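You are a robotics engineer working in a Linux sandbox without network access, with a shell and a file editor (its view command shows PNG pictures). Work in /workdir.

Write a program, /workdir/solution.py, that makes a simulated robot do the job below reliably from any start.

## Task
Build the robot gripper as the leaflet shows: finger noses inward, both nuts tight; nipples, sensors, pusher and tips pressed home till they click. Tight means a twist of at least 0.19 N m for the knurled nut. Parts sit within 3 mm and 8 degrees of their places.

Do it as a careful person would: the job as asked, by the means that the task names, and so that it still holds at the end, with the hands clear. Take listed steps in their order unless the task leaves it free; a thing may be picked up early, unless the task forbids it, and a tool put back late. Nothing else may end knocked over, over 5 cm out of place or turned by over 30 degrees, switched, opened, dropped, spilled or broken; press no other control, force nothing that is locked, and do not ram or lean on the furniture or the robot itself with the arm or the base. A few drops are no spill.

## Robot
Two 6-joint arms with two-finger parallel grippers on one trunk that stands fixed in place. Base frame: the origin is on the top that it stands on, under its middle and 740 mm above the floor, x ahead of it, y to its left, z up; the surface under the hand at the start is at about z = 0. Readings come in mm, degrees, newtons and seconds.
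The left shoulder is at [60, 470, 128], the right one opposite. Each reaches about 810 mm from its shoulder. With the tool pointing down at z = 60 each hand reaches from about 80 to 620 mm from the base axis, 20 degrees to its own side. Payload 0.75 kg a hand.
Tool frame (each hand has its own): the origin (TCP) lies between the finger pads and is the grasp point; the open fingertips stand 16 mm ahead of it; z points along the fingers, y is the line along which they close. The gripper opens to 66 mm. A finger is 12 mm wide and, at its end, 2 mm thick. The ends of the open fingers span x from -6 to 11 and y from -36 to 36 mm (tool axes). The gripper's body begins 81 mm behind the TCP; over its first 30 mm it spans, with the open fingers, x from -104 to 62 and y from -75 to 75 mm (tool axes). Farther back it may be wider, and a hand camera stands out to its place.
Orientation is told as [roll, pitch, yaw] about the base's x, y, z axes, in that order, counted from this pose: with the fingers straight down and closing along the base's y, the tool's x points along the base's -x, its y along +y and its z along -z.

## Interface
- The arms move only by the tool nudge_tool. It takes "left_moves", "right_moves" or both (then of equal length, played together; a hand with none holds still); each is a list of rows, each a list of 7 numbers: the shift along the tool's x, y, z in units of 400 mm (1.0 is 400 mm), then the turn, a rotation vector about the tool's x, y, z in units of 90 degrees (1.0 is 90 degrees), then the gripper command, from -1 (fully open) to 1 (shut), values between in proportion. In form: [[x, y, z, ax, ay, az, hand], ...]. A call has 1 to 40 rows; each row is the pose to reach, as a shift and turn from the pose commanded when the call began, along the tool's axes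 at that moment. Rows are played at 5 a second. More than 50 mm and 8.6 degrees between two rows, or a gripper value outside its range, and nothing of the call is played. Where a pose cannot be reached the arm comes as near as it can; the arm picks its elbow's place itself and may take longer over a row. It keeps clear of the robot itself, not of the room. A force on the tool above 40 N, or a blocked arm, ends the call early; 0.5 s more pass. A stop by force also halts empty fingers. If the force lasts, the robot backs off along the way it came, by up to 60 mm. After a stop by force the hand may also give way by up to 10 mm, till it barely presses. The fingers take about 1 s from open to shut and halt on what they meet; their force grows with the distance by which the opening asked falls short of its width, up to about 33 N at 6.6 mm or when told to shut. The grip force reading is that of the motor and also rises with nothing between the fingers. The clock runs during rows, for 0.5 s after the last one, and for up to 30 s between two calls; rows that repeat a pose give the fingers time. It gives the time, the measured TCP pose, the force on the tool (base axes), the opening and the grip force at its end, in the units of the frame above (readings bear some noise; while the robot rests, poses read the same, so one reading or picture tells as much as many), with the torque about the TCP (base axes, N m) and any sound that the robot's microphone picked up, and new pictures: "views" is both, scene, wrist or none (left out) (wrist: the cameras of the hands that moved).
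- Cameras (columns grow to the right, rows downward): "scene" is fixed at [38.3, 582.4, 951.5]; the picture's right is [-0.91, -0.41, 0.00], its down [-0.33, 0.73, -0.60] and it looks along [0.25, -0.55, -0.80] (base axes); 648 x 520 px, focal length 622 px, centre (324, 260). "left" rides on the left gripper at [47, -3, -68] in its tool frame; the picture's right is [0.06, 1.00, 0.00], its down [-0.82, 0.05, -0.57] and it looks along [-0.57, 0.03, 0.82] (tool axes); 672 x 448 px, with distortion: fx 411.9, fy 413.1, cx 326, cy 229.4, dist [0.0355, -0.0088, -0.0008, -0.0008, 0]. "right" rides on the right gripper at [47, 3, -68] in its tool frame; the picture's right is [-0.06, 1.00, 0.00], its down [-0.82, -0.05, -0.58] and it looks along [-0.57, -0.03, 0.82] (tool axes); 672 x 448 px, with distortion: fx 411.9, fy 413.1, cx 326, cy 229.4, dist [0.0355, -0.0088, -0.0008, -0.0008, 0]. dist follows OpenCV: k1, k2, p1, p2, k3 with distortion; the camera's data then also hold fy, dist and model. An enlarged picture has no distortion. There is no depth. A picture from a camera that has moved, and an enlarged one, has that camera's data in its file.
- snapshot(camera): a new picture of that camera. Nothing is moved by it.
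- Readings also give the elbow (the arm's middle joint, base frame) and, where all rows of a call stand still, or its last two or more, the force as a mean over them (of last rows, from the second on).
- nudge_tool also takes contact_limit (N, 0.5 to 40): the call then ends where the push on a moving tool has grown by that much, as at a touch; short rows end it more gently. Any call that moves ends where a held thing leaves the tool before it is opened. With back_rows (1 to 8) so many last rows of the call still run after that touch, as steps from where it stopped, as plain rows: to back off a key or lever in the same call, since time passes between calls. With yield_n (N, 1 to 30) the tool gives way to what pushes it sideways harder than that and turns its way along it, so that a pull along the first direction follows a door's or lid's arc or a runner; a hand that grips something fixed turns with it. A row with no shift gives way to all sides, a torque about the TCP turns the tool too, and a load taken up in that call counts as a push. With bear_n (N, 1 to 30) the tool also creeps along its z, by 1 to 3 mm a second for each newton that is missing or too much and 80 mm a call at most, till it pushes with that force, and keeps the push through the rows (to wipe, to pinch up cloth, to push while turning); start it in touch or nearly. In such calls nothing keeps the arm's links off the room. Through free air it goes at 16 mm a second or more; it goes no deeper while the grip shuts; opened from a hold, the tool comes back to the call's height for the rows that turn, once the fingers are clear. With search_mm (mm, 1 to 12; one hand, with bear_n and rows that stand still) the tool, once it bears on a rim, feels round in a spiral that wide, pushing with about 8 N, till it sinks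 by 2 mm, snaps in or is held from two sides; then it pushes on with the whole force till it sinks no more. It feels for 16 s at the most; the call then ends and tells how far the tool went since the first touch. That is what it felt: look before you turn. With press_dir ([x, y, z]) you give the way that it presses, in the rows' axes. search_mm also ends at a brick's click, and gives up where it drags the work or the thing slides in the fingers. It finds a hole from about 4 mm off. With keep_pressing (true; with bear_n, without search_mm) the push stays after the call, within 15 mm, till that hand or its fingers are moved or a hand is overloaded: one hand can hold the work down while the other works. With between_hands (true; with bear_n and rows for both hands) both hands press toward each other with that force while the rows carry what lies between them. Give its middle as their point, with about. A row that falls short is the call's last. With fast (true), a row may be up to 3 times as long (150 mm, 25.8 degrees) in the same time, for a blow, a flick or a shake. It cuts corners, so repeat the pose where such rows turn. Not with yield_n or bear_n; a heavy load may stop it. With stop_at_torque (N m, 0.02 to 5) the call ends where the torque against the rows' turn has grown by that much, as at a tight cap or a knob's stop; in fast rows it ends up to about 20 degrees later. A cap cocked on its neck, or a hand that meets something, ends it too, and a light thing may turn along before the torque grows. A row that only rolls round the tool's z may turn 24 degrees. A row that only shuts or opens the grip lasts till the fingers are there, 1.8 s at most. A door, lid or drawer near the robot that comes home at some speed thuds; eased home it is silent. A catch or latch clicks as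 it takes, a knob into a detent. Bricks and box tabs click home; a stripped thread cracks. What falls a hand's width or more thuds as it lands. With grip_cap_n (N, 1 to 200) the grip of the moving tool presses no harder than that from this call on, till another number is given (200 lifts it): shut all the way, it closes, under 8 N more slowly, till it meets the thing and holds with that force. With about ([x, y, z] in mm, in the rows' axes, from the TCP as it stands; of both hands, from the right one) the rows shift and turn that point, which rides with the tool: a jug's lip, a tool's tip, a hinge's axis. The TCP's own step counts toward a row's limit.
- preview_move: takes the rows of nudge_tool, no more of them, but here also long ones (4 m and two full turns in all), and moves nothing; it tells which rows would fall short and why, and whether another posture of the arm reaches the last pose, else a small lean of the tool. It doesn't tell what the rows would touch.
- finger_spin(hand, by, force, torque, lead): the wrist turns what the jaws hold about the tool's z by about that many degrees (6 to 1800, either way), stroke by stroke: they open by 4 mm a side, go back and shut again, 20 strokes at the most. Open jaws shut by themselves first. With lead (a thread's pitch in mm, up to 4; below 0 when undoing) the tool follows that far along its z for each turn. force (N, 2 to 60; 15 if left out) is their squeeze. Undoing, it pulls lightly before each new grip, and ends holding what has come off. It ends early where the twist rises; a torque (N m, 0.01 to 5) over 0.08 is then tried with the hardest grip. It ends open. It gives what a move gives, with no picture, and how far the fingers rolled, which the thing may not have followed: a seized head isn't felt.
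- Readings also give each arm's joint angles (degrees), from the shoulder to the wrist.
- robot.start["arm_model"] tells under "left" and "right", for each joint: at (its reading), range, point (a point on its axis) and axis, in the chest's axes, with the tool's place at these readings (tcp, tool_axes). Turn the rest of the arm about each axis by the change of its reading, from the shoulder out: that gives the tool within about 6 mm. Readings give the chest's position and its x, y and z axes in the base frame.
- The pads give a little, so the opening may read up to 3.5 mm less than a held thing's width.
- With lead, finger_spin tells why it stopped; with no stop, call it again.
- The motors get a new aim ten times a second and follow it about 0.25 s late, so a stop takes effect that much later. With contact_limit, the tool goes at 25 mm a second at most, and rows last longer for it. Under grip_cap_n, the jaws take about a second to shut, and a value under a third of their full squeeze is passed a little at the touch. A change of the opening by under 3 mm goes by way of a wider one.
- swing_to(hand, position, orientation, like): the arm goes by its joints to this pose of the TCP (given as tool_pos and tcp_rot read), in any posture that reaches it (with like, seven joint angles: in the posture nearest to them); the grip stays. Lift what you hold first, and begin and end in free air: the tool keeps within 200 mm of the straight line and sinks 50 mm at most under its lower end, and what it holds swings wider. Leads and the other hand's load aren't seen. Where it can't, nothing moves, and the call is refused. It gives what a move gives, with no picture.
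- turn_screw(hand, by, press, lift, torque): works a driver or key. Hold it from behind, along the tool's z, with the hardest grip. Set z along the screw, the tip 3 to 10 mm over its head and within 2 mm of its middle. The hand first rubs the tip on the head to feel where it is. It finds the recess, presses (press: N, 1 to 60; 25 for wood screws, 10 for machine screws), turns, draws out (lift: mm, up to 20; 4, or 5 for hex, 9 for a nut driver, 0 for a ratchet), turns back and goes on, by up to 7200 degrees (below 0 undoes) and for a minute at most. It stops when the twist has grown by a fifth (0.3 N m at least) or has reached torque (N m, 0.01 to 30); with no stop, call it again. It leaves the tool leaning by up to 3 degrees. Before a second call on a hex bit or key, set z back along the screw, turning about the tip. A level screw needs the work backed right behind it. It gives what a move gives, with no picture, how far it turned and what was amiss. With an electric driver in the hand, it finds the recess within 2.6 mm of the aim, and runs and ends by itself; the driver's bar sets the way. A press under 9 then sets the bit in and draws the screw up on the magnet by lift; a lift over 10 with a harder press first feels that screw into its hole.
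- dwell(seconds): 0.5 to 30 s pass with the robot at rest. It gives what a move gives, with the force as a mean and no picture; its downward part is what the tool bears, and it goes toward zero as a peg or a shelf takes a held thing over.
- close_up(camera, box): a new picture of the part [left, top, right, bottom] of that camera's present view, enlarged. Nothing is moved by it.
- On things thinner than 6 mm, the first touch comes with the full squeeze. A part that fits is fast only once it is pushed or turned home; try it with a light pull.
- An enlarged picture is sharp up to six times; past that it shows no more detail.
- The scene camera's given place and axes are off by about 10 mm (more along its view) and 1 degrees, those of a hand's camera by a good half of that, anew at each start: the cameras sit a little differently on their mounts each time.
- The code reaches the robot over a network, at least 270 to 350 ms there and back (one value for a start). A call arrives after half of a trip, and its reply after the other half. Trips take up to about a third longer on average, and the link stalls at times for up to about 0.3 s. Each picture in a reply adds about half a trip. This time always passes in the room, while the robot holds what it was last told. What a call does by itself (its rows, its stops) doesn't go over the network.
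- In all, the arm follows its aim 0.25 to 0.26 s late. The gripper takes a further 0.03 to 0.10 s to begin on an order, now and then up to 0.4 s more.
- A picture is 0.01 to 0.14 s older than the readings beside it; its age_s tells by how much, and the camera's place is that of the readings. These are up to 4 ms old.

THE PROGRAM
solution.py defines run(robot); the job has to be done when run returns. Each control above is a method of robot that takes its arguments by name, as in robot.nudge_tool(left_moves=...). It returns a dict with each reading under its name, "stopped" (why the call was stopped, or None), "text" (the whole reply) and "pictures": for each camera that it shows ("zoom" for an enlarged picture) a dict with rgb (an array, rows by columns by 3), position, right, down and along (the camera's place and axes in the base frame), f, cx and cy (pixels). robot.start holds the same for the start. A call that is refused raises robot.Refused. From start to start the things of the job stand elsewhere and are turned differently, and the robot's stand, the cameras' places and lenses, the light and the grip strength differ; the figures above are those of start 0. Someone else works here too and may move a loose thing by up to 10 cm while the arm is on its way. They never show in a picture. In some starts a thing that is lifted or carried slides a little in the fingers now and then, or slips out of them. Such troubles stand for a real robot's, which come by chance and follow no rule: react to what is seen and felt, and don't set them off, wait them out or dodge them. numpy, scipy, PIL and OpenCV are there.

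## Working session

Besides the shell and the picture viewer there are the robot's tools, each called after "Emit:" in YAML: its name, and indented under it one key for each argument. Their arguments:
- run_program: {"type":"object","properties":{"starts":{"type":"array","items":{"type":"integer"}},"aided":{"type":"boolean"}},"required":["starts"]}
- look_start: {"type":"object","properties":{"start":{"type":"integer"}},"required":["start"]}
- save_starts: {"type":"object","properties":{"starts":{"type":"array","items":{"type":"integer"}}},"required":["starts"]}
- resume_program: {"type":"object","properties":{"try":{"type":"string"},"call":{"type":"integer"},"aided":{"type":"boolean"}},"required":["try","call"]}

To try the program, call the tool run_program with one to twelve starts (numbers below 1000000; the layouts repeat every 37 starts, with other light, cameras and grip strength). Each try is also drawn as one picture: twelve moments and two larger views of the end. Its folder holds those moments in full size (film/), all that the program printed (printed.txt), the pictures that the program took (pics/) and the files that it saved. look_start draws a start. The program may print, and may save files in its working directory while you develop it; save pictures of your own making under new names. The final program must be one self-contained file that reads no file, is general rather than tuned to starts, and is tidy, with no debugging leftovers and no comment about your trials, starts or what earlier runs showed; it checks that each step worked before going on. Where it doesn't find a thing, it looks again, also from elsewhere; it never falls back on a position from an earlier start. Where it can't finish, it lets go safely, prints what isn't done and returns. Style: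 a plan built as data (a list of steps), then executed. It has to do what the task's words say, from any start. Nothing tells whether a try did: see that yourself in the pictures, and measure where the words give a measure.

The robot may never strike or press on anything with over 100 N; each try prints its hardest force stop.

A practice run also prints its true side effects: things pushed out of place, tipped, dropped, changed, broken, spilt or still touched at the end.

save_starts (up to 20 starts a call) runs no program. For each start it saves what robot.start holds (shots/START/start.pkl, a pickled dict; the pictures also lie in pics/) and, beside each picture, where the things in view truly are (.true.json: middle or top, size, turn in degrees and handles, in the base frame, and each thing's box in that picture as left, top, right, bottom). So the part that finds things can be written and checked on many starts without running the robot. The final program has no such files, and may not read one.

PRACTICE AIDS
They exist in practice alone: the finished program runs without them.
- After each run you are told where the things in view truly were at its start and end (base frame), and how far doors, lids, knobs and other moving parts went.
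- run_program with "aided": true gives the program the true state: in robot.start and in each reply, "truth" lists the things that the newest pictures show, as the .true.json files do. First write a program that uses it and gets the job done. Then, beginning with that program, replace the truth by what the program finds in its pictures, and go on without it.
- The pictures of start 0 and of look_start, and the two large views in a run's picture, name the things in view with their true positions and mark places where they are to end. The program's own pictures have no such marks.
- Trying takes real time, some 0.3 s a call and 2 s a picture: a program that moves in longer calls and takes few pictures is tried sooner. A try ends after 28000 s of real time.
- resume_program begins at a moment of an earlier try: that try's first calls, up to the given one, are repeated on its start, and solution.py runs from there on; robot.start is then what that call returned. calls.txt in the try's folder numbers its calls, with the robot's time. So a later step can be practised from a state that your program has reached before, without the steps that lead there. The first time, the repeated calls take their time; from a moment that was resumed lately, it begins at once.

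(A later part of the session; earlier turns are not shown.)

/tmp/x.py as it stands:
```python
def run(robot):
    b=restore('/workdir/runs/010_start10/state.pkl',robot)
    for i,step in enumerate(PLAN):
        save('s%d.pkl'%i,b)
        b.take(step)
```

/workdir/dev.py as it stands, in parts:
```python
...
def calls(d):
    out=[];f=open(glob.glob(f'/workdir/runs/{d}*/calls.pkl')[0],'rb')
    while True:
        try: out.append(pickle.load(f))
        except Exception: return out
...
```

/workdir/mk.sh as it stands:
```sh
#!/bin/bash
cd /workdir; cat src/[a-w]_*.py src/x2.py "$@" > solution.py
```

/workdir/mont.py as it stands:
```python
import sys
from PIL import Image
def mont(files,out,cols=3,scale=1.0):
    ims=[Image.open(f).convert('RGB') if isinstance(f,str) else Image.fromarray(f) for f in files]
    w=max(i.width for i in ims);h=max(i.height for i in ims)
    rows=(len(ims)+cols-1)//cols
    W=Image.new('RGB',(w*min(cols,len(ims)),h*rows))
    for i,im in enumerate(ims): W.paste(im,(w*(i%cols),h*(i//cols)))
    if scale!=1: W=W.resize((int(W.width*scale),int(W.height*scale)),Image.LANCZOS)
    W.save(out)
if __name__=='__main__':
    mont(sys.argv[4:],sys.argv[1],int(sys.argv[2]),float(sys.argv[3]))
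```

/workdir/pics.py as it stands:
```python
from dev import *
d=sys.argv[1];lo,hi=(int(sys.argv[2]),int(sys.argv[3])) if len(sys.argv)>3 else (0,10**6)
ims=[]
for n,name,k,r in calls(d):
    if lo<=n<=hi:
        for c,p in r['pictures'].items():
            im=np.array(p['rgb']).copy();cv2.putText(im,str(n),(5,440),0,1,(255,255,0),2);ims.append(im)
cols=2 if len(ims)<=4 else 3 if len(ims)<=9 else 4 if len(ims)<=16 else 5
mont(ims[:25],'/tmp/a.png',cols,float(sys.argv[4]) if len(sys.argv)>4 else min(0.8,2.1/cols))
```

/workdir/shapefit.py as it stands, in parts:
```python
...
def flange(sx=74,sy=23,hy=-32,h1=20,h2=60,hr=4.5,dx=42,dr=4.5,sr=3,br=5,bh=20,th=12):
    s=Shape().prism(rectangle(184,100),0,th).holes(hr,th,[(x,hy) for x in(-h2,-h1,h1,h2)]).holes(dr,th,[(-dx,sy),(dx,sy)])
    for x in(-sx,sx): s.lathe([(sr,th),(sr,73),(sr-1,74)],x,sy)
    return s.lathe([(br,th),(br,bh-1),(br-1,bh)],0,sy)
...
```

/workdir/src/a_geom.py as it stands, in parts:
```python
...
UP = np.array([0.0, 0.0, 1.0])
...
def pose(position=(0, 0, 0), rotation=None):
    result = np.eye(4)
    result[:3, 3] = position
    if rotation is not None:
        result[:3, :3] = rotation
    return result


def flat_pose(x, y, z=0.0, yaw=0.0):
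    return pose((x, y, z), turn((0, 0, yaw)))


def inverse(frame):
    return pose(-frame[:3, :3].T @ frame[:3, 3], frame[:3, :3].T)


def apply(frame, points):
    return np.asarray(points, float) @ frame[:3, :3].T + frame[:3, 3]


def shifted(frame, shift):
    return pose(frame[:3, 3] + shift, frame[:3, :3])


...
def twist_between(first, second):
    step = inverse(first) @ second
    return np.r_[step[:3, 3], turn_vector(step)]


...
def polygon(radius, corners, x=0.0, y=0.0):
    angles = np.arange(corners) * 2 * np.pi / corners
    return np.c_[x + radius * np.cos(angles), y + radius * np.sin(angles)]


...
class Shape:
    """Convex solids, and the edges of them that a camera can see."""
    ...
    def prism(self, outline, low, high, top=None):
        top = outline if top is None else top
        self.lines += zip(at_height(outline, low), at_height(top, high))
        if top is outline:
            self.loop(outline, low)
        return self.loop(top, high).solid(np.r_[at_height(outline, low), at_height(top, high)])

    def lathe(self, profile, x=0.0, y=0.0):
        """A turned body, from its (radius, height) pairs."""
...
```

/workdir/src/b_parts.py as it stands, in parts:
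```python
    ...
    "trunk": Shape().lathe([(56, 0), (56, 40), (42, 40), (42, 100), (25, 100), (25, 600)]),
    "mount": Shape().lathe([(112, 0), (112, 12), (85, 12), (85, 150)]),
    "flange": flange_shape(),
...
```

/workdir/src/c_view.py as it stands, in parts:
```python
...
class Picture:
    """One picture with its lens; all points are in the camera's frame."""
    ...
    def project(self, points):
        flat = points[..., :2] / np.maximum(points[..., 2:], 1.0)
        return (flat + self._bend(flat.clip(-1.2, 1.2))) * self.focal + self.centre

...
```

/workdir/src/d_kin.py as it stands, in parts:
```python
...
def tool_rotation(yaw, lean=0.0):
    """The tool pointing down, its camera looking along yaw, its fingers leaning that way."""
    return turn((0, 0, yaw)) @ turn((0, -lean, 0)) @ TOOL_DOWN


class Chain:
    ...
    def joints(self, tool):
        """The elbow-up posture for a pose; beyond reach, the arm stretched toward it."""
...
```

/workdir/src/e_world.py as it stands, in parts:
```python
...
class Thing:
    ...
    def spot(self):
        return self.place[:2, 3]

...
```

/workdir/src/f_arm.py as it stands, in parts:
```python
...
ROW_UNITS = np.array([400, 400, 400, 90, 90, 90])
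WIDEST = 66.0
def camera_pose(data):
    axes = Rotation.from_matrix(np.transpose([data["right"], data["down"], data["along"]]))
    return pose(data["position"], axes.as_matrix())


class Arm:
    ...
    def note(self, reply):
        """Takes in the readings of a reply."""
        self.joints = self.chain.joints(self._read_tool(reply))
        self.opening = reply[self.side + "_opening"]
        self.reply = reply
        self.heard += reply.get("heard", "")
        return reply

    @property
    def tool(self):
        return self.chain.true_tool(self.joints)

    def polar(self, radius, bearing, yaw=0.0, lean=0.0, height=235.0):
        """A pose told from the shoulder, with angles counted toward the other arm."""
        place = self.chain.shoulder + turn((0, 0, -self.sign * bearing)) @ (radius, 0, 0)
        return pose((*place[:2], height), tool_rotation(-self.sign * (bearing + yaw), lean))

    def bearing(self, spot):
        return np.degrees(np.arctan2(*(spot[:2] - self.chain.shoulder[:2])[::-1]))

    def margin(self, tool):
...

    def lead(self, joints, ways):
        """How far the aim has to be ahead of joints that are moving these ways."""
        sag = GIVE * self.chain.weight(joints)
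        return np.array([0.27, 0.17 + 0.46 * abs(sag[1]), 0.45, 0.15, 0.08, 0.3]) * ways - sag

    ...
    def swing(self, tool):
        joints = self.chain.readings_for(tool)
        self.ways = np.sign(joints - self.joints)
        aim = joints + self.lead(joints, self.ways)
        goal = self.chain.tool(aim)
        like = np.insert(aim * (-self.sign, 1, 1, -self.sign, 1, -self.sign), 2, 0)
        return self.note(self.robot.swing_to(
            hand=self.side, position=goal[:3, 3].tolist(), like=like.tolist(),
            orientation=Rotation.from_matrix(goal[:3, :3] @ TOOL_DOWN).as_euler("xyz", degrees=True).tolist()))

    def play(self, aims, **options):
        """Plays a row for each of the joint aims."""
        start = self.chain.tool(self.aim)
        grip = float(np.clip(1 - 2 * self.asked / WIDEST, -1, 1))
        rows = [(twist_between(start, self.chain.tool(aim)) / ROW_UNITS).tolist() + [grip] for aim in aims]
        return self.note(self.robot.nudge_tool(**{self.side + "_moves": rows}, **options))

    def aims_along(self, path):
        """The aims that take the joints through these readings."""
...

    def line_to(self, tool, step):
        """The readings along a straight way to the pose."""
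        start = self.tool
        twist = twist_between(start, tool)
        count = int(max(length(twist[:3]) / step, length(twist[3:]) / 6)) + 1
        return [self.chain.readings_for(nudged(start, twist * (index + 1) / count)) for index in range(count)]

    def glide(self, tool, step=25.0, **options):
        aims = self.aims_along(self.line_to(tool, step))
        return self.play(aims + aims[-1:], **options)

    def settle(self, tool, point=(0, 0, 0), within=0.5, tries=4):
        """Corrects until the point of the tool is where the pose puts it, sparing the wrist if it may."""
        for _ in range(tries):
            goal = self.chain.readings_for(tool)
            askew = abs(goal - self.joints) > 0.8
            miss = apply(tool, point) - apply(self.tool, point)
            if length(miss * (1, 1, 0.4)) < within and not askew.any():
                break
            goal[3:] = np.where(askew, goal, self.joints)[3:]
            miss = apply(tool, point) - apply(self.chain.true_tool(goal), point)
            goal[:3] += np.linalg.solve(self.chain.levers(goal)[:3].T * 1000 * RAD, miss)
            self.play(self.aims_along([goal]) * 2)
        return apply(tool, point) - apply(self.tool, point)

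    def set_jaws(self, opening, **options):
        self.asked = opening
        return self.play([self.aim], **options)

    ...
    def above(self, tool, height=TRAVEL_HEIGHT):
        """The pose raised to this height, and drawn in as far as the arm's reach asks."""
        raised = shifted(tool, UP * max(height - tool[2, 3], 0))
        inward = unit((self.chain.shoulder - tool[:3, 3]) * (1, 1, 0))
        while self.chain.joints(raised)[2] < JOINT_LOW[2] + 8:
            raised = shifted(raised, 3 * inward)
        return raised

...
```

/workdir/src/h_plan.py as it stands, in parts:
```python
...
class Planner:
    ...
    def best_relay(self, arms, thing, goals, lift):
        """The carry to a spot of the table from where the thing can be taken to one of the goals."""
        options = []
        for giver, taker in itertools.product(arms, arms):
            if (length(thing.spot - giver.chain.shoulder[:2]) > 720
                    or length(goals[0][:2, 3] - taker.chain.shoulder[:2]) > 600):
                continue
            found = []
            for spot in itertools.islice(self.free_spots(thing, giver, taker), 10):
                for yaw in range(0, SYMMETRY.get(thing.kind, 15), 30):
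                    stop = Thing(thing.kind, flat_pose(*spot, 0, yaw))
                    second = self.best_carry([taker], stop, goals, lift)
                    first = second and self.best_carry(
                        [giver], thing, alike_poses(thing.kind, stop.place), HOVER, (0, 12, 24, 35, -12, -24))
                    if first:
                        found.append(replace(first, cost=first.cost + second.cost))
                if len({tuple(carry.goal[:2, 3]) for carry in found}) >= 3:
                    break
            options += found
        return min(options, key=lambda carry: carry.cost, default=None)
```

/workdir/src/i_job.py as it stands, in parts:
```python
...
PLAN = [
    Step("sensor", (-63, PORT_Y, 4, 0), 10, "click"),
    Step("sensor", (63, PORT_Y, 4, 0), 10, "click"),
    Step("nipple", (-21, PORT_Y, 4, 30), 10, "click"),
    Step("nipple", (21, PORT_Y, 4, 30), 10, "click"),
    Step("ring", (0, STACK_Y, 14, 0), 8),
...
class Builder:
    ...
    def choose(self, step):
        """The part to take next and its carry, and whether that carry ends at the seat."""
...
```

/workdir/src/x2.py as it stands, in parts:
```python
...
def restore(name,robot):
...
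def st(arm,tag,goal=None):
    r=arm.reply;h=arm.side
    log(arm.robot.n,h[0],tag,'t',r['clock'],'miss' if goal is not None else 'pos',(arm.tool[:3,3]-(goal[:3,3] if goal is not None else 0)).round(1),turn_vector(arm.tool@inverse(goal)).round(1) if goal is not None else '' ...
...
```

View /tmp/a.png

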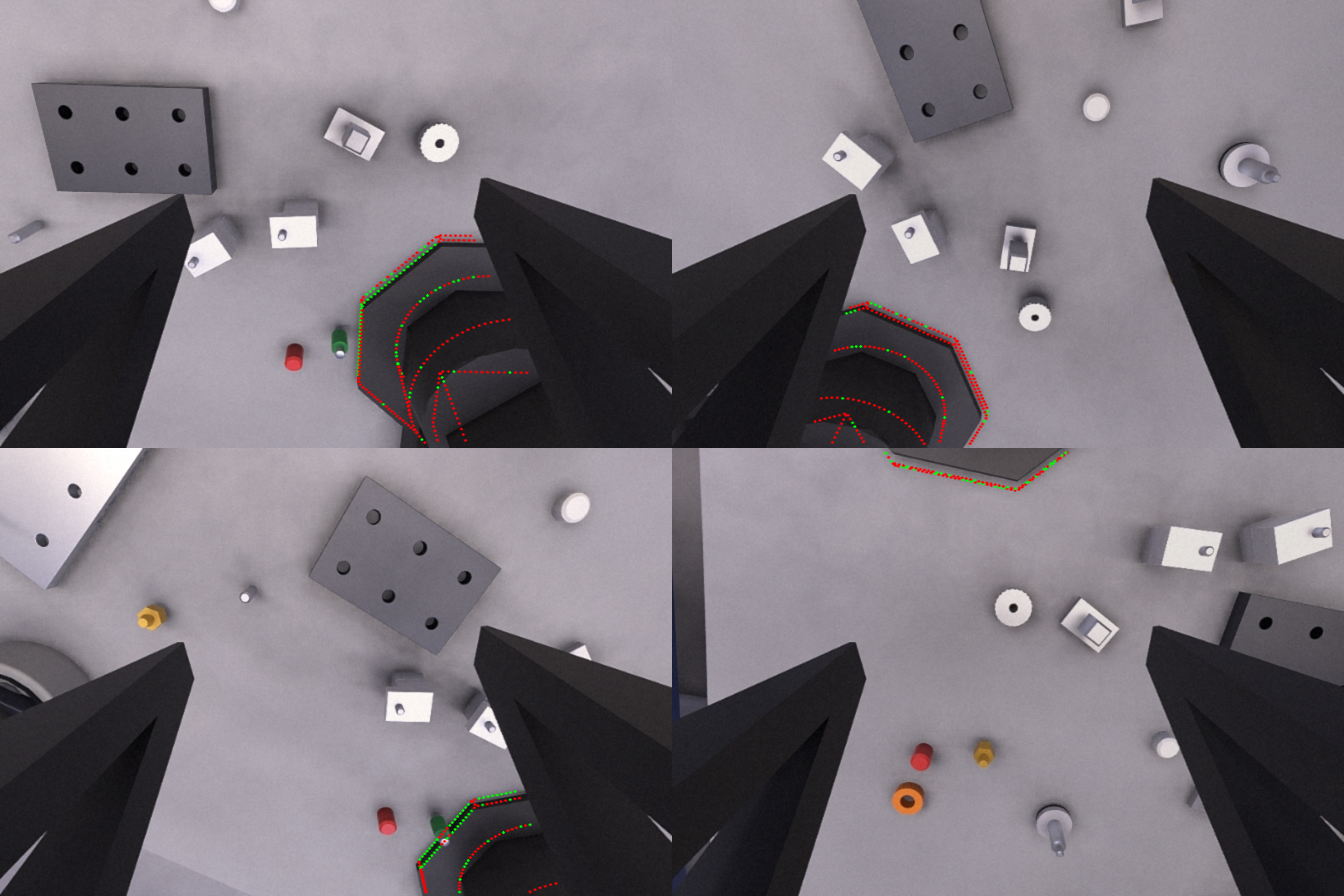

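```bash
cd /workdir && python3 - <<'E'
s=open('src/b_parts.py').read()
s=s.replace('''Shape().lathe([(112, 0), (112, 12), (85, 12), (85, 150)]),''','''Shape().prism(polygon(109, 16)[1::2], 0, 9).lathe([(68, 9), (68, 82), (55, 82), (55, 160)]),''')
open('src/b_parts.py','w').write(s)
s=open('src/h_plan.py').read()
s=s.replace("(0, 12, 24, 35, -12, -24)","(0, 12, 24, 35, -12, -24, -35)")
open('src/h_plan.py','w').write(s)
E
cat > dry.py <<'E'
from dev import *
b=restore(sys.argv[1],None)
for step in PLAN[len(b.built)-1:]:
    t=time.time();th,c,d=b.choose(step);print(step.kind,th.spot.round(),c.arm.side,d,c.goal[:2,3].round(),round(c.cost,1),c.arm.chain.joints(th.place@c.grasp).round(),c.arm.chain.joints(c.goal@c.grasp).round(),round(time.time()-t,1))
    th.place=b.flange.place@flat_pose(*step.seat);b.built.append(th)
E
./mk.sh /tmp/x.py; python3 dry.py runs/010_start10/state.pkl
```

```text
sensor [ 523. -298.] right True [128.  26.] 3.1 [20. 34. 78.  0. 68. 21.] [82. 35. 75.  0. 69.  5.] 0.2
sensor [  71. -350.] right False [  60. -168.] 7.1 [ 86. -10. 148.  -1.  66.  -2.] [ 78.  13. 117.  19.  67.  37.] 2.3
nipple [ 359. -417.] right True [169.  16.] 4.3 [ 11.   3. 128.   0.  49. -83.] [77. 35. 76.  0. 69.  0.] 0.1
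nipple [118. -58.] right True [210.   7.] 5.7 [ 82.  21. 101.   0.  58. -14.] [73. 35. 75.  0. 69. -5.] 0.1
ring [ 419. -474.] right True [202.  64.] 5.1 [ -1.  14. 115.   0.  51.  -2.] [75. 47. 54.  0. 79. -2.] 0.2
pin [342.  -4.] left True [161.  74.] 2.9 [-59.  47.  54.   0.  79.  16.] [-75.  19. 102.   0.  58. -48.] 0.5
pin [ 169. -110.] right True [243.  55.] 3.0 [ 73.  14. 110.   0.  55.   3.] [ 71.  47.  53.   0.  80. -81.] 0.2
housing [426. -75.] right True [202.  64.] 3.3 [ 47.  44.  61.   0.  75. -39.] [75. 46. 54.  0. 80. 88.] 0.0
piston [ 418. -345.] right True [202.  64.] 3.2 [ 19.  15. 109.   0.  56.   5.] [75. 46. 51.  0. 83. -2.] 0.2
guide [ 57. 291.] left True [202.  64.] 3.9 [-92. -17. 152.   0.  45.  68.] [-70.  21.  95.   0.  64. -58.] 0.0
slide [ 373. -212.] right True [170.  72.] 2.9 [ 39.  19. 103.   0.  57.  48.] [79. 46. 49.  0. 86.  1.] 0.1
slide [ 243. -357.] right True [234.  57.] 3.3 [ 31. -12. 145.   0.  47.  58.] [72. 46. 47.  0. 86. -5.] 0.0
cover [279. 297.] left True [202.  64.] 3.4 [-39.   1. 133.   0.  46.  22.] [-70.  20.  94.   0.  66. -58.] 0.0
pusher [ 328. -271.] right True [202.  64.] 2.8 [ 37.  10. 121.   0.  49.   3.] [75. 45. 47.  0. 87. -2.] 0.2
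nut [ 239. -416.] right True [130.  81.] 2.7 [ 17. -16. 150.   0.  46.  -1.] [83. 46. 46.  0. 88.  6.] 0.2
nut [ 550. -230.] right False [ 492. -300.] 8.4 [13. 40. 78. 40. 60. 84.] [ 6. 33. 90. 38. 68. 63.] 1.8
finger [ 164. -253.] right True [170.  72.] 3.0 [  66.  -10.  139.    0.   51. -144.] [78. 45. 42.  0. 92.  1.] 0.1
finger [ 180. -319.] right True [234.  57.] 2.7 [ 52. -18. 146.   0.  52.  49.] [72. 46. 41.  0. 93. -5.] 0.0
tip [ 375. -467.] right True [182.  69.] 3.1 [  1.   6. 125.   0.  49.  -1.] [77. 46. 39.  0. 95.  0.] 0.3
tip [  48. -310.] right True [222.  60.] 4.2 [ 95. -22. 155.   0.  46. -69.] [73. 46. 38.  0. 96. -4.] 0.2
```

Emit:
resume_program:
  try: "010_start10"
  call: 63

```text
start 10: the program crashed; ended at 247 s after 79 calls; force stops 0; side effects: none; picture: runs/012_start10/film.png
truly, at the start (base frame, mm): gripper flange middle [197.0, 44.0, 37.0], turned -12.0 degrees; dowel pin middle [343.0, -1.0, 15.0], turned -135.0 degrees; dowel pin middle [171.0, -109.0, 15.0], turned 28.0 degrees; orange cushion ring middle [425.0, -469.0, 5.0], turned -104.0 degrees; yellow housing middle [428.0, -71.0, 12.0], turned 87.0 degrees; piston middle [422.0, -341.0, 24.0], turned 30.0 degrees; blue guide plate middle [55.0, 291.0, 7.0], turned -159.0 degrees; jaw slide middle [376.0, -208.0, 18.0], turned 82.0 degrees; jaw slide middle [248.0, -355.0, 18.0], turned -116.0 degrees; black cover plate middle [277.0, 299.0, 5.0], turned -60.0 degrees; gripper finger middle [184.0, -313.0, 24.0], turned 93.0 degrees; gripper finger middle [165.0, -248.0, 24.0], turned 120.0 degrees; brass hose nipple middle [120.0, -57.0, 17.0], turned -111.0 degrees; brass hose nipple middle [364.0, -413.0, 17.0], turned 5.0 degrees;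 green sensor middle [76.0, -349.0, 18.0], turned -53.0 degrees; green sensor middle [526.0, -293.0, 18.0], turned 173.0 degrees
truly, at the end (base frame, mm): gripper flange middle [197.0, 45.0, 37.0], turned -12.0 degrees; dowel pin middle [343.0, -1.0, 15.0], turned -135.0 degrees; orange cushion ring middle [425.0, -469.0, 5.0], turned -104.0 degrees; yellow housing middle [428.0, -71.0, 12.0], turned 87.0 degrees; piston middle [422.0, -341.0, 24.0], turned 30.0 degrees; blue guide plate middle [55.0, 291.0, 7.0], turned -159.0 degrees; jaw slide middle [376.0, -208.0, 18.0], turned 82.0 degrees; jaw slide middle [248.0, -355.0, 18.0], turned -116.0 degrees; black cover plate middle [277.0, 299.0, 5.0], turned -60.0 degrees; gripper finger middle [184.0, -313.0, 24.0], turned 93.0 degrees; gripper finger middle [165.0, -248.0, 24.0], turned 120.0 degrees; brass hose nipple middle [147.0, -107.0, 9.0], turned -152.0 degrees; brass hose nipple middle [170.0, 18.0, 21.0], turned -12.0 degrees; green sensor middle [253.0, 6.0, 32.0], turned -154.0 degrees; green sensor middle [129.0, 27.0, 22.0], turned -110.0 degrees; knurled nut middle [553.0, -225.0, 9.0], turned 116.0 degrees
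Traceback (most recent call last):
  File "solution.py", line 1495, in run
    b.take(step)
    ~~~~~~^^^^^^
  File "solution.py", line 1450, in take
    self.pick(thing, carry)
    ~~~~~~~~~^^^^^^^^^^^^^^
  File "solution.py", line 1349, in pick
    raise Mishap("not there")
<run_path>.Mishap: not there
```

```bash
cd /workdir; wc runs/012*/log.txt; head -100 runs/012*/log.txt | sed 's/  */ /g'
```

```text
  70 1100 5469 runs/012_start10/log.txt
## 63 sensor [ 523. -298.] right direct cost 3.1 joints [20. 34. 78. 0. 68. 21.] [82. 35. 75. 0. 69. 5.] 0.2
 seen sensor 0.69 [-0.44 -0.41 -0.05 0.01 0.03 -0.01]
66 r at part t 103.4 miss [ 0.2 0.2 -0.7] [ 0. -0. -0.1] F [2.3, 0.5, 2.6] open 27.9 0.1 
67 r shut t 104.7 miss [ 0.3 -0.6 -1.1] [-0.2 -0.2 0.1] F [2.3, 0.0, 5.3] open 12.7 30.4 
68 r lifted t 106.5 miss [ -6.3 -2.6 -18.9] [-1.1 2.1 0.1] F [-0.2, 0.6, -5.7] open 12.7 30.6 
 held 0.77 118 [-0. -0.04 -0.37] [ 0.27 -0.07 0. ]
 held 0.79 118 [ 0.06 0.07 -0.17] [-0.1 -0.14 0. ]
 flange 0.87 528 [ 1.02 0.32 -0.55] [-0.09 -0.08 -0.04]
 held 0.84 118 [ 0.07 0. -0.09] [ 0.01 -0. 0. ]
 flange 0.83 328 [ 0.16 -0.13 0.07] [ 0. -0.15 0.02]
73 r near t 117.0 miss [ 0. -0.8 -0.4] [-0.1 0.1 0.3] F [-0.2, 1.4, 3.4] open 12.7 29.9 
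77 r settled t 122.1 miss [ 1.3 -0.3 -1.3] [ 0. -0.3 -0.1] F [0.8, 0.4, 1.1] open 12.7 30.3 
78 r entered t 124.0 miss [0.5 0.6 4.4] [ 0.2 -0. -0.2] F [-0.1, 2.1, 5.6] open 12.7 29.6 
79 r down t 125.6 miss [-0. 0.5 1.4] [-0. 0. -0.2] F [-0.1, 0.4, 6.3] open 12.7 29.9 
80 r pressed t 127.7 miss [-0.4 -0.2 0.5] [-0.1 0. -0.2] F [0.4, -3.8, 15.1] open 12.7 29.6 {'heard': 'snap'}
 held 0.78 118 [ 0.2 -0.03 -0.03] [ 0.05 0.24 -0. ]
 seat error [-0.55 0.28 0.56 -0.04 0.34 -0.24]
81 r open t 129.1 pos [131.4 30.1 29.4] F [1.1, -0.9, 10.8] open 21.4 0.1 
82 left 0.79 [ 0.54 -0.1 0.04 0.12 -0.01 -0. ]
## 82 sensor [ 71. -350.] right [ 60. -168.] cost 7.1 joints [ 86. -10. 148. -1. 66. -2.] [ 78. 13. 117. 19. 67. 37.] 2.3
 seen sensor 0.74 [ 0.56 -0.19 -0.01 -0.02 0.01 -0. ]
86 r at part t 142.7 miss [-0.4 -0.4 -0.4] [0.1 0.2 0.4] F [-1.6, 1.6, 2.9] open 27.6 0.1 
87 r shut t 144.0 miss [-0.2 -0.5 -0.9] [0. 0.2 0.4] F [-1.2, 3.1, 3.2] open 12.7 30.0 
88 r lifted t 145.9 miss [-0.6 -7.5 -3.9] [-1.4 -0.1 -0.2] F [1.1, -0.9, -4.5] open 12.7 29.8 
 held 0.46 108 [1.28 0.01 0.12] [-0.6 2.1 -0.25]
 held 0.63 108 [-0.38 0.19 -0.06] [-0.47 -1.53 -0.18]
92 r near table t 154.1 miss [-0.7 -0.7 2.5] [-0.2 0.2 0.1] F [-0.1, -0.1, 2.2] open 12.7 29.8 
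93 r on table t 155.8 miss [-0.9 -0.5 -0.5] [-0.4 0.2 0.1] F [0.0, -0.1, 5.7] open 12.7 30.0 
94 r open t 157.9 pos [ 64.9 -165.8 26.5] F [-0.7, -4.1, 0.0] open 21.7 0.0 
95 left 0.62 [-0.03 -0.24 -0.48 -0.23 -0.28 0. ]
## 95 sensor [ 59. -169.] right direct cost 3.1 joints [ 90. 3. 127. 0. 49. -15.] [68. 36. 73. 0. 70. 5.] 0.2
 seen sensor 0.78 [-0.34 0.31 -0.19 -0.01 -0.02 0. ]
103 r at part t 173.8 miss [ 0.5 -0.8 -0.1] [-0.4 -0. 0.1] F [-0.7, -1.5, -3.6] open 27.6 0.1 
104 r shut t 175.2 miss [ 0.4 -0.5 0.1] [-0.4 0.1 0.2] F [-0.6, 1.0, 0.3] open 12.7 30.1 
105 r lifted t 177.1 miss [ 0.2 -3.2 -0.9] [-0.6 0.1 0.4] F [-0.6, -1.8, -4.1] open 12.7 30.6 
 held 0.79 121 [ 0.41 -0.03 0.15] [-0.04 -0.08 0. ]
 held 0.8 122 [0.06 0. 0.04] [-0.01 0.02 0. ]
 flange 0.87 380 [-0.6 0.18 -0.01] [-0.01 0.06 -0.04]
 held 0.81 123 [-0.02 0.03 0.08] [-0.1 0.03 -0. ]
 flange 0.85 411 [ 0.25 -0.1 0.07] [ 0.04 0.05 -0.01]
110 r near t 187.4 miss [ 0.6 -1.2 0. ] [ 0. 0.2 -0.1] F [1.2, 1.9, 3.4] open 12.7 29.4 
114 r settled t 192.4 miss [-0.8 -0.6 -0.3] [-0.5 -0. 0.4] F [-3.4, -9.3, -0.3] open 12.7 29.3 
115 r entered t 194.3 miss [0.6 4.8 5.6] [ 1.2 -0.5 0.3] F [1.1, 3.4, 4.2] open 12.7 29.9 
116 r down t 196.0 miss [ 0.6 4.8 10.2] [ 1.5 -0.6 -0. ] F [3.7, 7.3, 12.9] open 12.7 30.0 
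117 r pressed t 198.1 miss [ 0.6 4.9 10.2] [ 1.7 -0.6 -0. ] F [2.3, 5.7, 14.3] open 12.7 30.7 
 held 0.82 122 [-0.01 -0.06 0.09] [0.11 0.11 0. ]
 seat error [-5.82 -0.34 10.05 0.29 1.64 -0.01]
118 r open t 200.6 pos [253.8 4.3 43.9] F [-1.2, -4.5, -1.0] open 21.7 0.0 
119 left 0.83 [-0.62 0.16 0.32 -0.24 -1.55 0. ]
## 119 nipple [ 359. -417.] right direct cost 4.3 joints [ 11. 3. 128. 0. 49. -83.] [77. 35. 76. 0. 69. 0.] 0.1
 seen nipple 0.9 [-0.65 0.93 -0.13 -0.01 -0.02 0.46]
127 r at part t 216.8 miss [-0.8 0.1 -1.4] [ 0.1 0. -0.1] F [4.7, -0.1, -2.9] open 28.5 0.0 
128 r shut t 218.1 miss [-0.8 0.5 -1.1] [ 0.2 -0.2 0.1] F [6.7, 1.7, 0.4] open 15.5 29.9 
129 r lifted t 220.0 miss [-5.6 -0.2 -4.5] [0.1 0.7 0.2] F [-0.5, -1.2, -4.6] open 15.5 29.8 
 held 0.89 121 [-0.23 0.01 -0.1 ] [ 0.18 0.17 -0.21]
 held 0.8 121 [ 0.26 0. -0.01] [ 0.01 0.02 -0.01]
 flange 0.85 631 [ 0.17 0.17 -0.14] [ 0.08 -0.07 0.02]
 held 0.87 121 [ 0.05 -0.02 0.02] [0.04 0.14 0.05]
 flange 0.87 498 [-0.07 -0.59 0.26] [ 0. -0.06 -0.01]
134 r near t 230.3 miss [-0. 0. -0.6] [-0.1 0.1 -0.3] F [-0.3, 1.0, 2.7] open 15.5 29.7 
134 r settled t 230.3 miss [-0. 0. -0.6] [-0.1 0.1 -0.3] F [-0.3, 1.0, 2.7] open 15.5 29.7 
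135 r entered t 232.2 miss [0.3 0.5 0.3] [-0.2 0.1 0.4] F [-0.9, 0.2, 2.3] open 15.5 29.9 
136 r down t 233.6 miss [0.1 0. 1.1] [0.1 0.1 0.6] F [-0.2, 1.5, 3.6] open 15.5 29.7 
137 r pressed t 235.7 miss [-0.1 0.3 -0.1] [0.3 0.2 0.5] F [-0.7, 0.0, 13.9] open 15.5 30.2 {'heard': 'snap'}
 held 0.87 121 [ 0.19 -0.09 -0.12] [ 0.32 0.49 -0.1 ]
 seat error [-0.03 0.3 -0.04 -0.21 0.03 0.59]
138 r open t 238.3 pos [170.7 19. 30.5] F [-0.7, -4.4, -1.6] open 22.6 0.0 
139 left 0.92 [ 0.31 -0.03 -0.49 -0.14 -0.08 -0.42]
## 139 nipple [118. -58.] right direct cost 5.7 joints [ 82. 21. 101. 0. 58. -14.] [72. 35. 75. 0. 69. -5.] 0.1
 seen nipple 0.18 [ 4.5 -2.02 0.03 0. 0.01 -3.81]
```

```bash
cd /workdir && python3 pics.py 012 95 145
```

```text
(no output)
```

View /tmp/a.png

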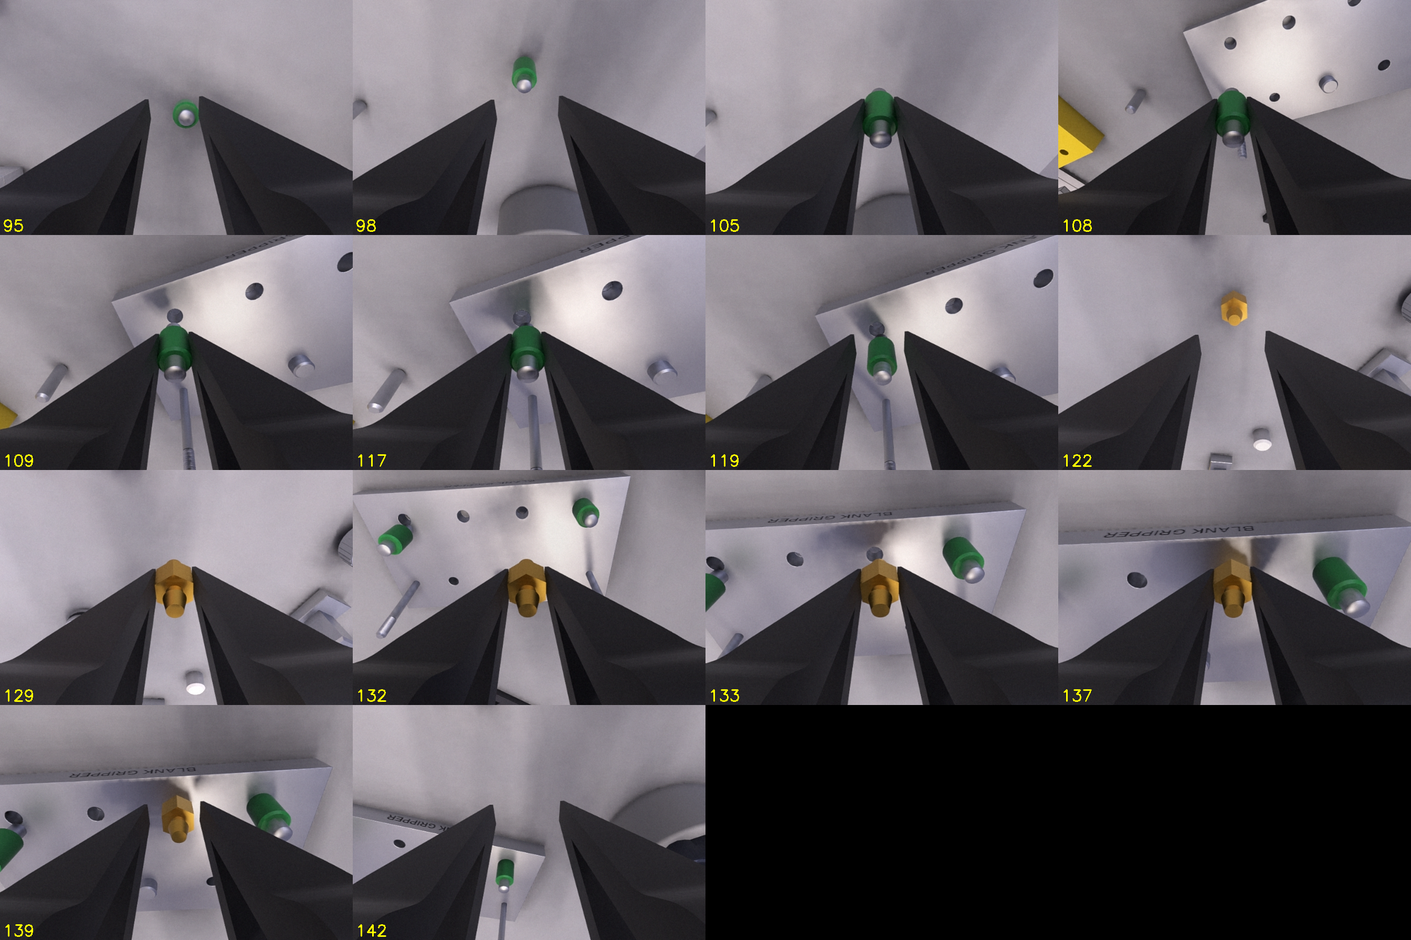

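View /workdir/runs/012_start10/film.png

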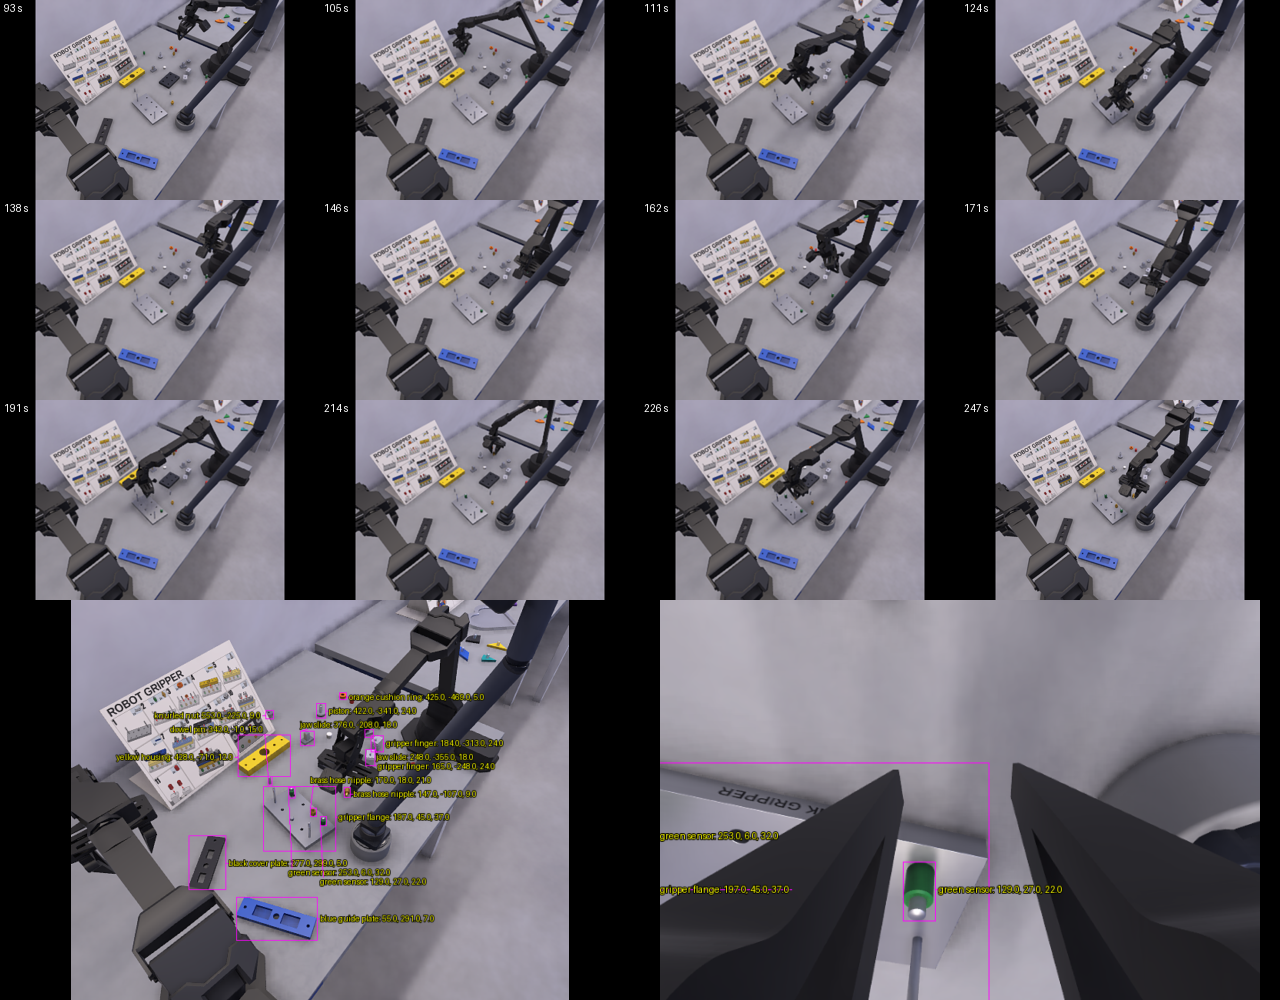

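```bash
cd /workdir && ls runs/012*/film; python3 -c "
from dev import *
for n,name,k,r in calls('012'):
    if 95<=n<=99 or n>=139: print(n,name,r['clock'],r['right_joint angles'],r['right_tool_pos'],r.get('heard'),r['stopped'],[l for l in r['text'].split('\n') if not l.startswith(('left','right','chest','clock'))])
fs=sorted(glob.glob('runs/012*/film/*'));print(Image.open(fs[0]).size)
mont([np.array(Image.open(f).convert('RGB').crop((280,170,440,300))) for f in fs[9:12]],'/tmp/a.png',3,3)
"
```

```text
00_93s.png
01_105s.png
02_111s.png
03_124s.png
04_138s.png
05_146s.png
06_162s.png
07_171s.png
08_191s.png
09_214s.png
10_226s.png
11_247s.png
95 nudge_tool 159.8 [79.0, 10.3, 0.0, 115.2, 16.9, 72.4, 39.7] [63.0, -164.9, 55.0] None None []
96 nudge_tool 162.3 [78.6, -0.3, 0.0, 99.4, 16.3, 97.4, 47.8] [64.3, -166.1, 197.1] None None []
97 swing_to 164.2 [91.1, -10.2, 0.0, 106.6, -0.7, 81.6, -14.8] [56.8, -159.6, 200.7] None None []
98 nudge_tool 166.4 [91.6, -2.7, 0.0, 124.3, -1.0, 55.9, -14.9] [54.0, -160.1, 73.8] None None []
99 nudge_tool 168.8 [91.6, 3.7, 0.0, 127.0, -0.7, 48.1, -15.0] [53.0, -160.1, 27.8] None None []
139 nudge_tool 240.1 [77.9, 34.5, 0.0, 74.6, -0.5, 71.0, -0.6] [166.9, 20.4, 43.5] None None []
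140 nudge_tool 242.6 [77.9, 29.5, 0.0, 50.3, -0.8, 98.9, -0.5] [167.1, 17.8, 213.2] None None []
141 swing_to 244.2 [82.9, 11.7, 0.0, 79.9, -0.5, 86.5, -14.7] [114.0, -47.9, 201.8] None None []
142 nudge_tool 246.5 [83.2, 16.5, 0.0, 97.4, -0.9, 63.4, -14.4] [113.1, -47.5, 77.1] None None []
(640, 400)
```

View /tmp/a.png

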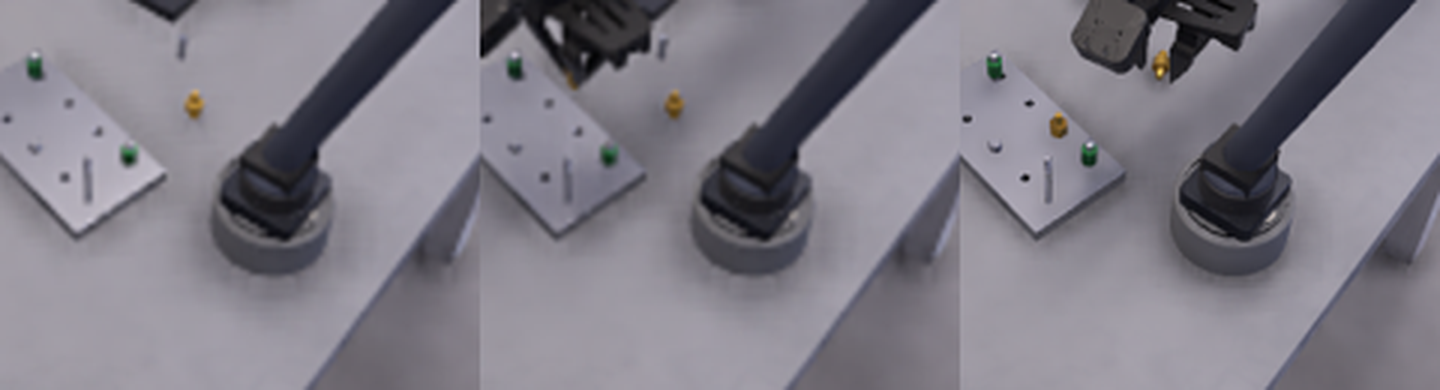

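```bash
cd /workdir && tail -6 runs/012*/calls.txt; cat > solution.py <<'E'
def run(robot):
    r=robot.close_up(camera='scene',box=[260,180,460,340])
    r=robot.snapshot(camera='scene')
E
```

```text
137 235.7 s nudge_tool
138 238.3 s nudge_tool
139 240.1 s nudge_tool
140 242.6 s nudge_tool
141 244.2 s swing_to
142 246.5 s nudge_tool
```

Emit:
resume_program:
  try: "012_start10"
  call: 133

```text
start 10: the program ran to its end; ended at 230 s after 2 calls; force stops 0; side effects: gripper nipple1 is still touched; gripper nipple1 does not stay where it was left; picture: runs/013_start10/film.png
truly, at the start (base frame, mm): gripper flange middle [197.0, 44.0, 37.0], turned -12.0 degrees; dowel pin middle [343.0, -1.0, 15.0], turned -135.0 degrees; dowel pin middle [171.0, -109.0, 15.0], turned 28.0 degrees; orange cushion ring middle [425.0, -469.0, 5.0], turned -104.0 degrees; yellow housing middle [428.0, -71.0, 12.0], turned 87.0 degrees; piston middle [422.0, -341.0, 24.0], turned 30.0 degrees; blue guide plate middle [55.0, 291.0, 7.0], turned -159.0 degrees; jaw slide middle [376.0, -208.0, 18.0], turned 82.0 degrees; jaw slide middle [248.0, -355.0, 18.0], turned -116.0 degrees; black cover plate middle [277.0, 299.0, 5.0], turned -60.0 degrees; gripper finger middle [184.0, -313.0, 24.0], turned 93.0 degrees; gripper finger middle [165.0, -248.0, 24.0], turned 120.0 degrees; brass hose nipple middle [120.0, -57.0, 17.0], turned -111.0 degrees; brass hose nipple middle [364.0, -413.0, 17.0], turned 5.0 degrees; green sensor middle [76.0, -349.0, 18.0], turned -53.0 degrees; green sensor middle [526.0, -293.0, 18.0], turned 173.0 degrees
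truly, at the end (base frame, mm): gripper flange middle [197.0, 44.0, 37.0], turned -12.0 degrees; dowel pin middle [343.0, -1.0, 15.0], turned -135.0 degrees; dowel pin middle [171.0, -109.0, 15.0], turned 28.0 degrees; orange cushion ring middle [425.0, -469.0, 5.0], turned -104.0 degrees; yellow housing middle [428.0, -71.0, 12.0], turned 87.0 degrees; piston middle [422.0, -341.0, 24.0], turned 30.0 degrees; blue guide plate middle [55.0, 291.0, 7.0], turned -159.0 degrees; jaw slide middle [376.0, -208.0, 18.0], turned 82.0 degrees; jaw slide middle [248.0, -355.0, 18.0], turned -116.0 degrees; black cover plate middle [277.0, 299.0, 5.0], turned -60.0 degrees; gripper finger middle [184.0, -313.0, 24.0], turned 93.0 degrees; gripper finger middle [165.0, -248.0, 24.0], turned 120.0 degrees; brass hose nipple middle [120.0, -57.0, 17.0], turned -111.0 degrees; brass hose nipple middle [168.0, 18.0, 42.0], turned -13.0 degrees; green sensor middle [253.0, 6.0, 32.0], turned -154.0 degrees; green sensor middle [129.0, 27.0, 22.0], turned -110.0 degrees
```

Emit:
resume_program:
  try: "012_start10"
  call: 140

```text
start 10: the program ran to its end; ended at 244 s after 2 calls; force stops 0; side effects: none; picture: runs/014_start10/film.png
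truly, at the start (base frame, mm): gripper flange middle [197.0, 44.0, 37.0], turned -12.0 degrees; dowel pin middle [343.0, -1.0, 15.0], turned -135.0 degrees; dowel pin middle [171.0, -109.0, 15.0], turned 28.0 degrees; orange cushion ring middle [425.0, -469.0, 5.0], turned -104.0 degrees; yellow housing middle [428.0, -71.0, 12.0], turned 87.0 degrees; piston middle [422.0, -341.0, 24.0], turned 30.0 degrees; blue guide plate middle [55.0, 291.0, 7.0], turned -159.0 degrees; jaw slide middle [376.0, -208.0, 18.0], turned 82.0 degrees; jaw slide middle [248.0, -355.0, 18.0], turned -116.0 degrees; black cover plate middle [277.0, 299.0, 5.0], turned -60.0 degrees; gripper finger middle [184.0, -313.0, 24.0], turned 93.0 degrees; gripper finger middle [165.0, -248.0, 24.0], turned 120.0 degrees; brass hose nipple middle [120.0, -57.0, 17.0], turned -111.0 degrees; brass hose nipple middle [364.0, -413.0, 17.0], turned 5.0 degrees; green sensor middle [76.0, -349.0, 18.0], turned -53.0 degrees; green sensor middle [526.0, -293.0, 18.0], turned 173.0 degrees
truly, at the end (base frame, mm): gripper flange middle [197.0, 45.0, 37.0], turned -12.0 degrees; dowel pin middle [343.0, -1.0, 15.0], turned -135.0 degrees; dowel pin middle [171.0, -109.0, 15.0], turned 28.0 degrees; orange cushion ring middle [425.0, -469.0, 5.0], turned -104.0 degrees; yellow housing middle [428.0, -71.0, 12.0], turned 87.0 degrees; piston middle [422.0, -341.0, 24.0], turned 30.0 degrees; blue guide plate middle [55.0, 291.0, 7.0], turned -159.0 degrees; jaw slide middle [376.0, -208.0, 18.0], turned 82.0 degrees; jaw slide middle [248.0, -355.0, 18.0], turned -116.0 degrees; black cover plate middle [277.0, 299.0, 5.0], turned -60.0 degrees; gripper finger middle [184.0, -313.0, 24.0], turned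 93.0 degrees; gripper finger middle [165.0, -248.0, 24.0], turned 120.0 degrees; brass hose nipple middle [120.0, -57.0, 17.0], turned -111.0 degrees; brass hose nipple middle [170.0, 18.0, 21.0], turned -12.0 degrees; green sensor middle [253.0, 6.0, 32.0], turned -154.0 degrees; green sensor middle [129.0, 27.0, 22.0], turned -110.0 degrees
```

```bash
cd /workdir && python3 - <<'E'
s=open('src/f_arm.py').read()
a=s.index("    def play(self");b=s.index("    def line_to")
s=s[:a]+'''    def play(self, path, **options):
        """Plays a row for each set of joint readings, leading each joint by its sag and friction."""
        start, last, rows = self.chain.tool(self.joints + self.lead(self.joints)), self.joints, []
        grip = float(np.clip(1 - 2 * self.asked / WIDEST, -1, 1))
        for joints in path:
            moving = abs(joints - last) > (0.02, 0.02, 0.03, 0.3, 0.1, 0.3)
            self.ways = np.where(moving, np.sign(joints - last), self.ways)
            last = np.where(moving, joints, last)
            aim = self.chain.tool(joints + self.lead(joints))
            rows.append((twist_between(start, aim) / ROW_UNITS).tolist() + [grip])
        return self.note(self.robot.nudge_tool(**{self.side + "_moves": rows}, **options))

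'''+s[b:]
s=s.replace('''    @property
    def aim(self):
        return self.joints + self.lead(self.joints, self.ways)

''','').replace("def lead(self, joints, ways):","def lead(self, joints):").replace("that are moving these ways","that go on the way they last moved").replace("0.3]) * ways","0.3]) * self.ways").replace("self.lead(joints, self.ways)","self.lead(joints)")
s=s.replace('''        aims = self.aims_along(self.line_to(tool, step))
        return self.play(aims + aims[-1:], **options)''','''        path = self.line_to(tool, step)
        return self.play(path + path[-1:], **options)''').replace("self.aims_along([goal]) * 2","[goal] * 2").replace("[self.aim]","[self.joints]")
open('src/f_arm.py','w').write(s)
E
cat > /tmp/y.py <<'E'
def run(robot):
    b=restore('/workdir/runs/010_start10/state.pkl',robot);robot=b.robot;a=b.arms[1]
    p=robot.snapshot(camera='scene')['pictures']['scene'];pic=Picture(p);C=camera_pose(p)
    for yaw in(5,95):
        a.swing(pose((300,-100,150),tool_rotation(yaw)));a.play([a.joints])
        px=pic.project(apply(inverse(C),apply(a.tool,(0,0,-70))))
        robot.close_up(camera='scene',box=[int(v) for v in np.r_[px-(100,80),px+(100,80)].clip(0)])
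    rng=np.random.default_rng(0)
    for R in (350,480,560):
        T=a.polar(R,25,0,0,100);a.swing(a.above(T))
        for i in range(5):
            T=a.polar(R+rng.normal()*2,25+rng.normal()*.3,0,0,90)
            a.glide(shifted(T,UP*35));a.glide(shifted(T,UP*10));st(a,'g1',shifted(T,UP*10));a.glide(T,5);st(a,'g2',T)
            for k in range(3): a.settle(T,(0,0,25),.05,1);st(a,'  s',T)
            a.glide(shifted(T,-UP*6),2);st(a,'g3',shifted(T,-UP*6))
E
./mk.sh /tmp/y.py
```

```text
(no output)
```

Emit:
resume_program:
  try: "010_start10"
  call: 63

```text
start 10: the program crashed; ended at 218 s after 84 calls; force stops 1, the hardest at 40 N; side effects: gripper leaflet is still touched; picture: runs/015_start10/film.png
truly, at the start (base frame, mm): gripper flange middle [197.0, 44.0, 37.0], turned -12.0 degrees; dowel pin middle [343.0, -1.0, 15.0], turned -135.0 degrees; dowel pin middle [171.0, -109.0, 15.0], turned 28.0 degrees; orange cushion ring middle [425.0, -469.0, 5.0], turned -104.0 degrees; yellow housing middle [428.0, -71.0, 12.0], turned 87.0 degrees; piston middle [422.0, -341.0, 24.0], turned 30.0 degrees; blue guide plate middle [55.0, 291.0, 7.0], turned -159.0 degrees; jaw slide middle [376.0, -208.0, 18.0], turned 82.0 degrees; jaw slide middle [248.0, -355.0, 18.0], turned -116.0 degrees; black cover plate middle [277.0, 299.0, 5.0], turned -60.0 degrees; gripper finger middle [184.0, -313.0, 24.0], turned 93.0 degrees; gripper finger middle [165.0, -248.0, 24.0], turned 120.0 degrees; brass hose nipple middle [120.0, -57.0, 17.0], turned -111.0 degrees; brass hose nipple middle [364.0, -413.0, 17.0], turned 5.0 degrees; green sensor middle [76.0, -349.0, 18.0], turned -53.0 degrees; green sensor middle [526.0, -293.0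, 18.0], turned 173.0 degrees
truly, at the end (base frame, mm): gripper flange middle [197.0, 44.0, 37.0], turned -12.0 degrees; dowel pin middle [343.0, -1.0, 15.0], turned -135.0 degrees; dowel pin middle [171.0, -109.0, 15.0], turned 28.0 degrees; orange cushion ring middle [425.0, -469.0, 5.0], turned -104.0 degrees; yellow housing middle [428.0, -71.0, 12.0], turned 87.0 degrees; piston middle [422.0, -341.0, 24.0], turned 30.0 degrees; blue guide plate middle [55.0, 291.0, 7.0], turned -159.0 degrees; jaw slide middle [376.0, -208.0, 18.0], turned 82.0 degrees; jaw slide middle [248.0, -355.0, 18.0], turned -116.0 degrees; black cover plate middle [277.0, 299.0, 5.0], turned -60.0 degrees; gripper finger middle [184.0, -313.0, 24.0], turned 93.0 degrees; gripper finger middle [165.0, -248.0, 24.0], turned 120.0 degrees; brass hose nipple middle [120.0, -57.0, 17.0], turned -111.0 degrees; brass hose nipple middle [364.0, -413.0, 17.0], turned 5.0 degrees; green sensor middle [76.0, -349.0, 18.0], turned -53.0 degrees; green sensor middle [526.0, -293.0, 18.0], turned 173.0 degrees
Traceback (most recent call last):
  File "solution.py", line 1495, in run
    for k in range(3): a.settle(T,(0,0,25),.05,1);st(a,'  s',T)
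                       ~~~~~~~~^^^^^^^^^^^^^^^^^^
  File "solution.py", line 1050, in settle
    self.play([goal] * 2)
    ~~~~~~~~~^^^^^^^^^^^^
  File "solution.py", line 1026, in play
    return self.note(self.robot.nudge_tool(**{self.side + "_moves": rows}, **options))
                     ~~~~~~~~~~~~~~~~~~~~~^^^^^^^^^^^^^^^^^^^^^^^^^^^^^^^^^^^^^^^^^^^
  File "solution.py", line 1456, in call
    r=getattr(s._r,name)(**k);s.n+=1
Refused: row 1 steps farther than a row can; nothing moved
```

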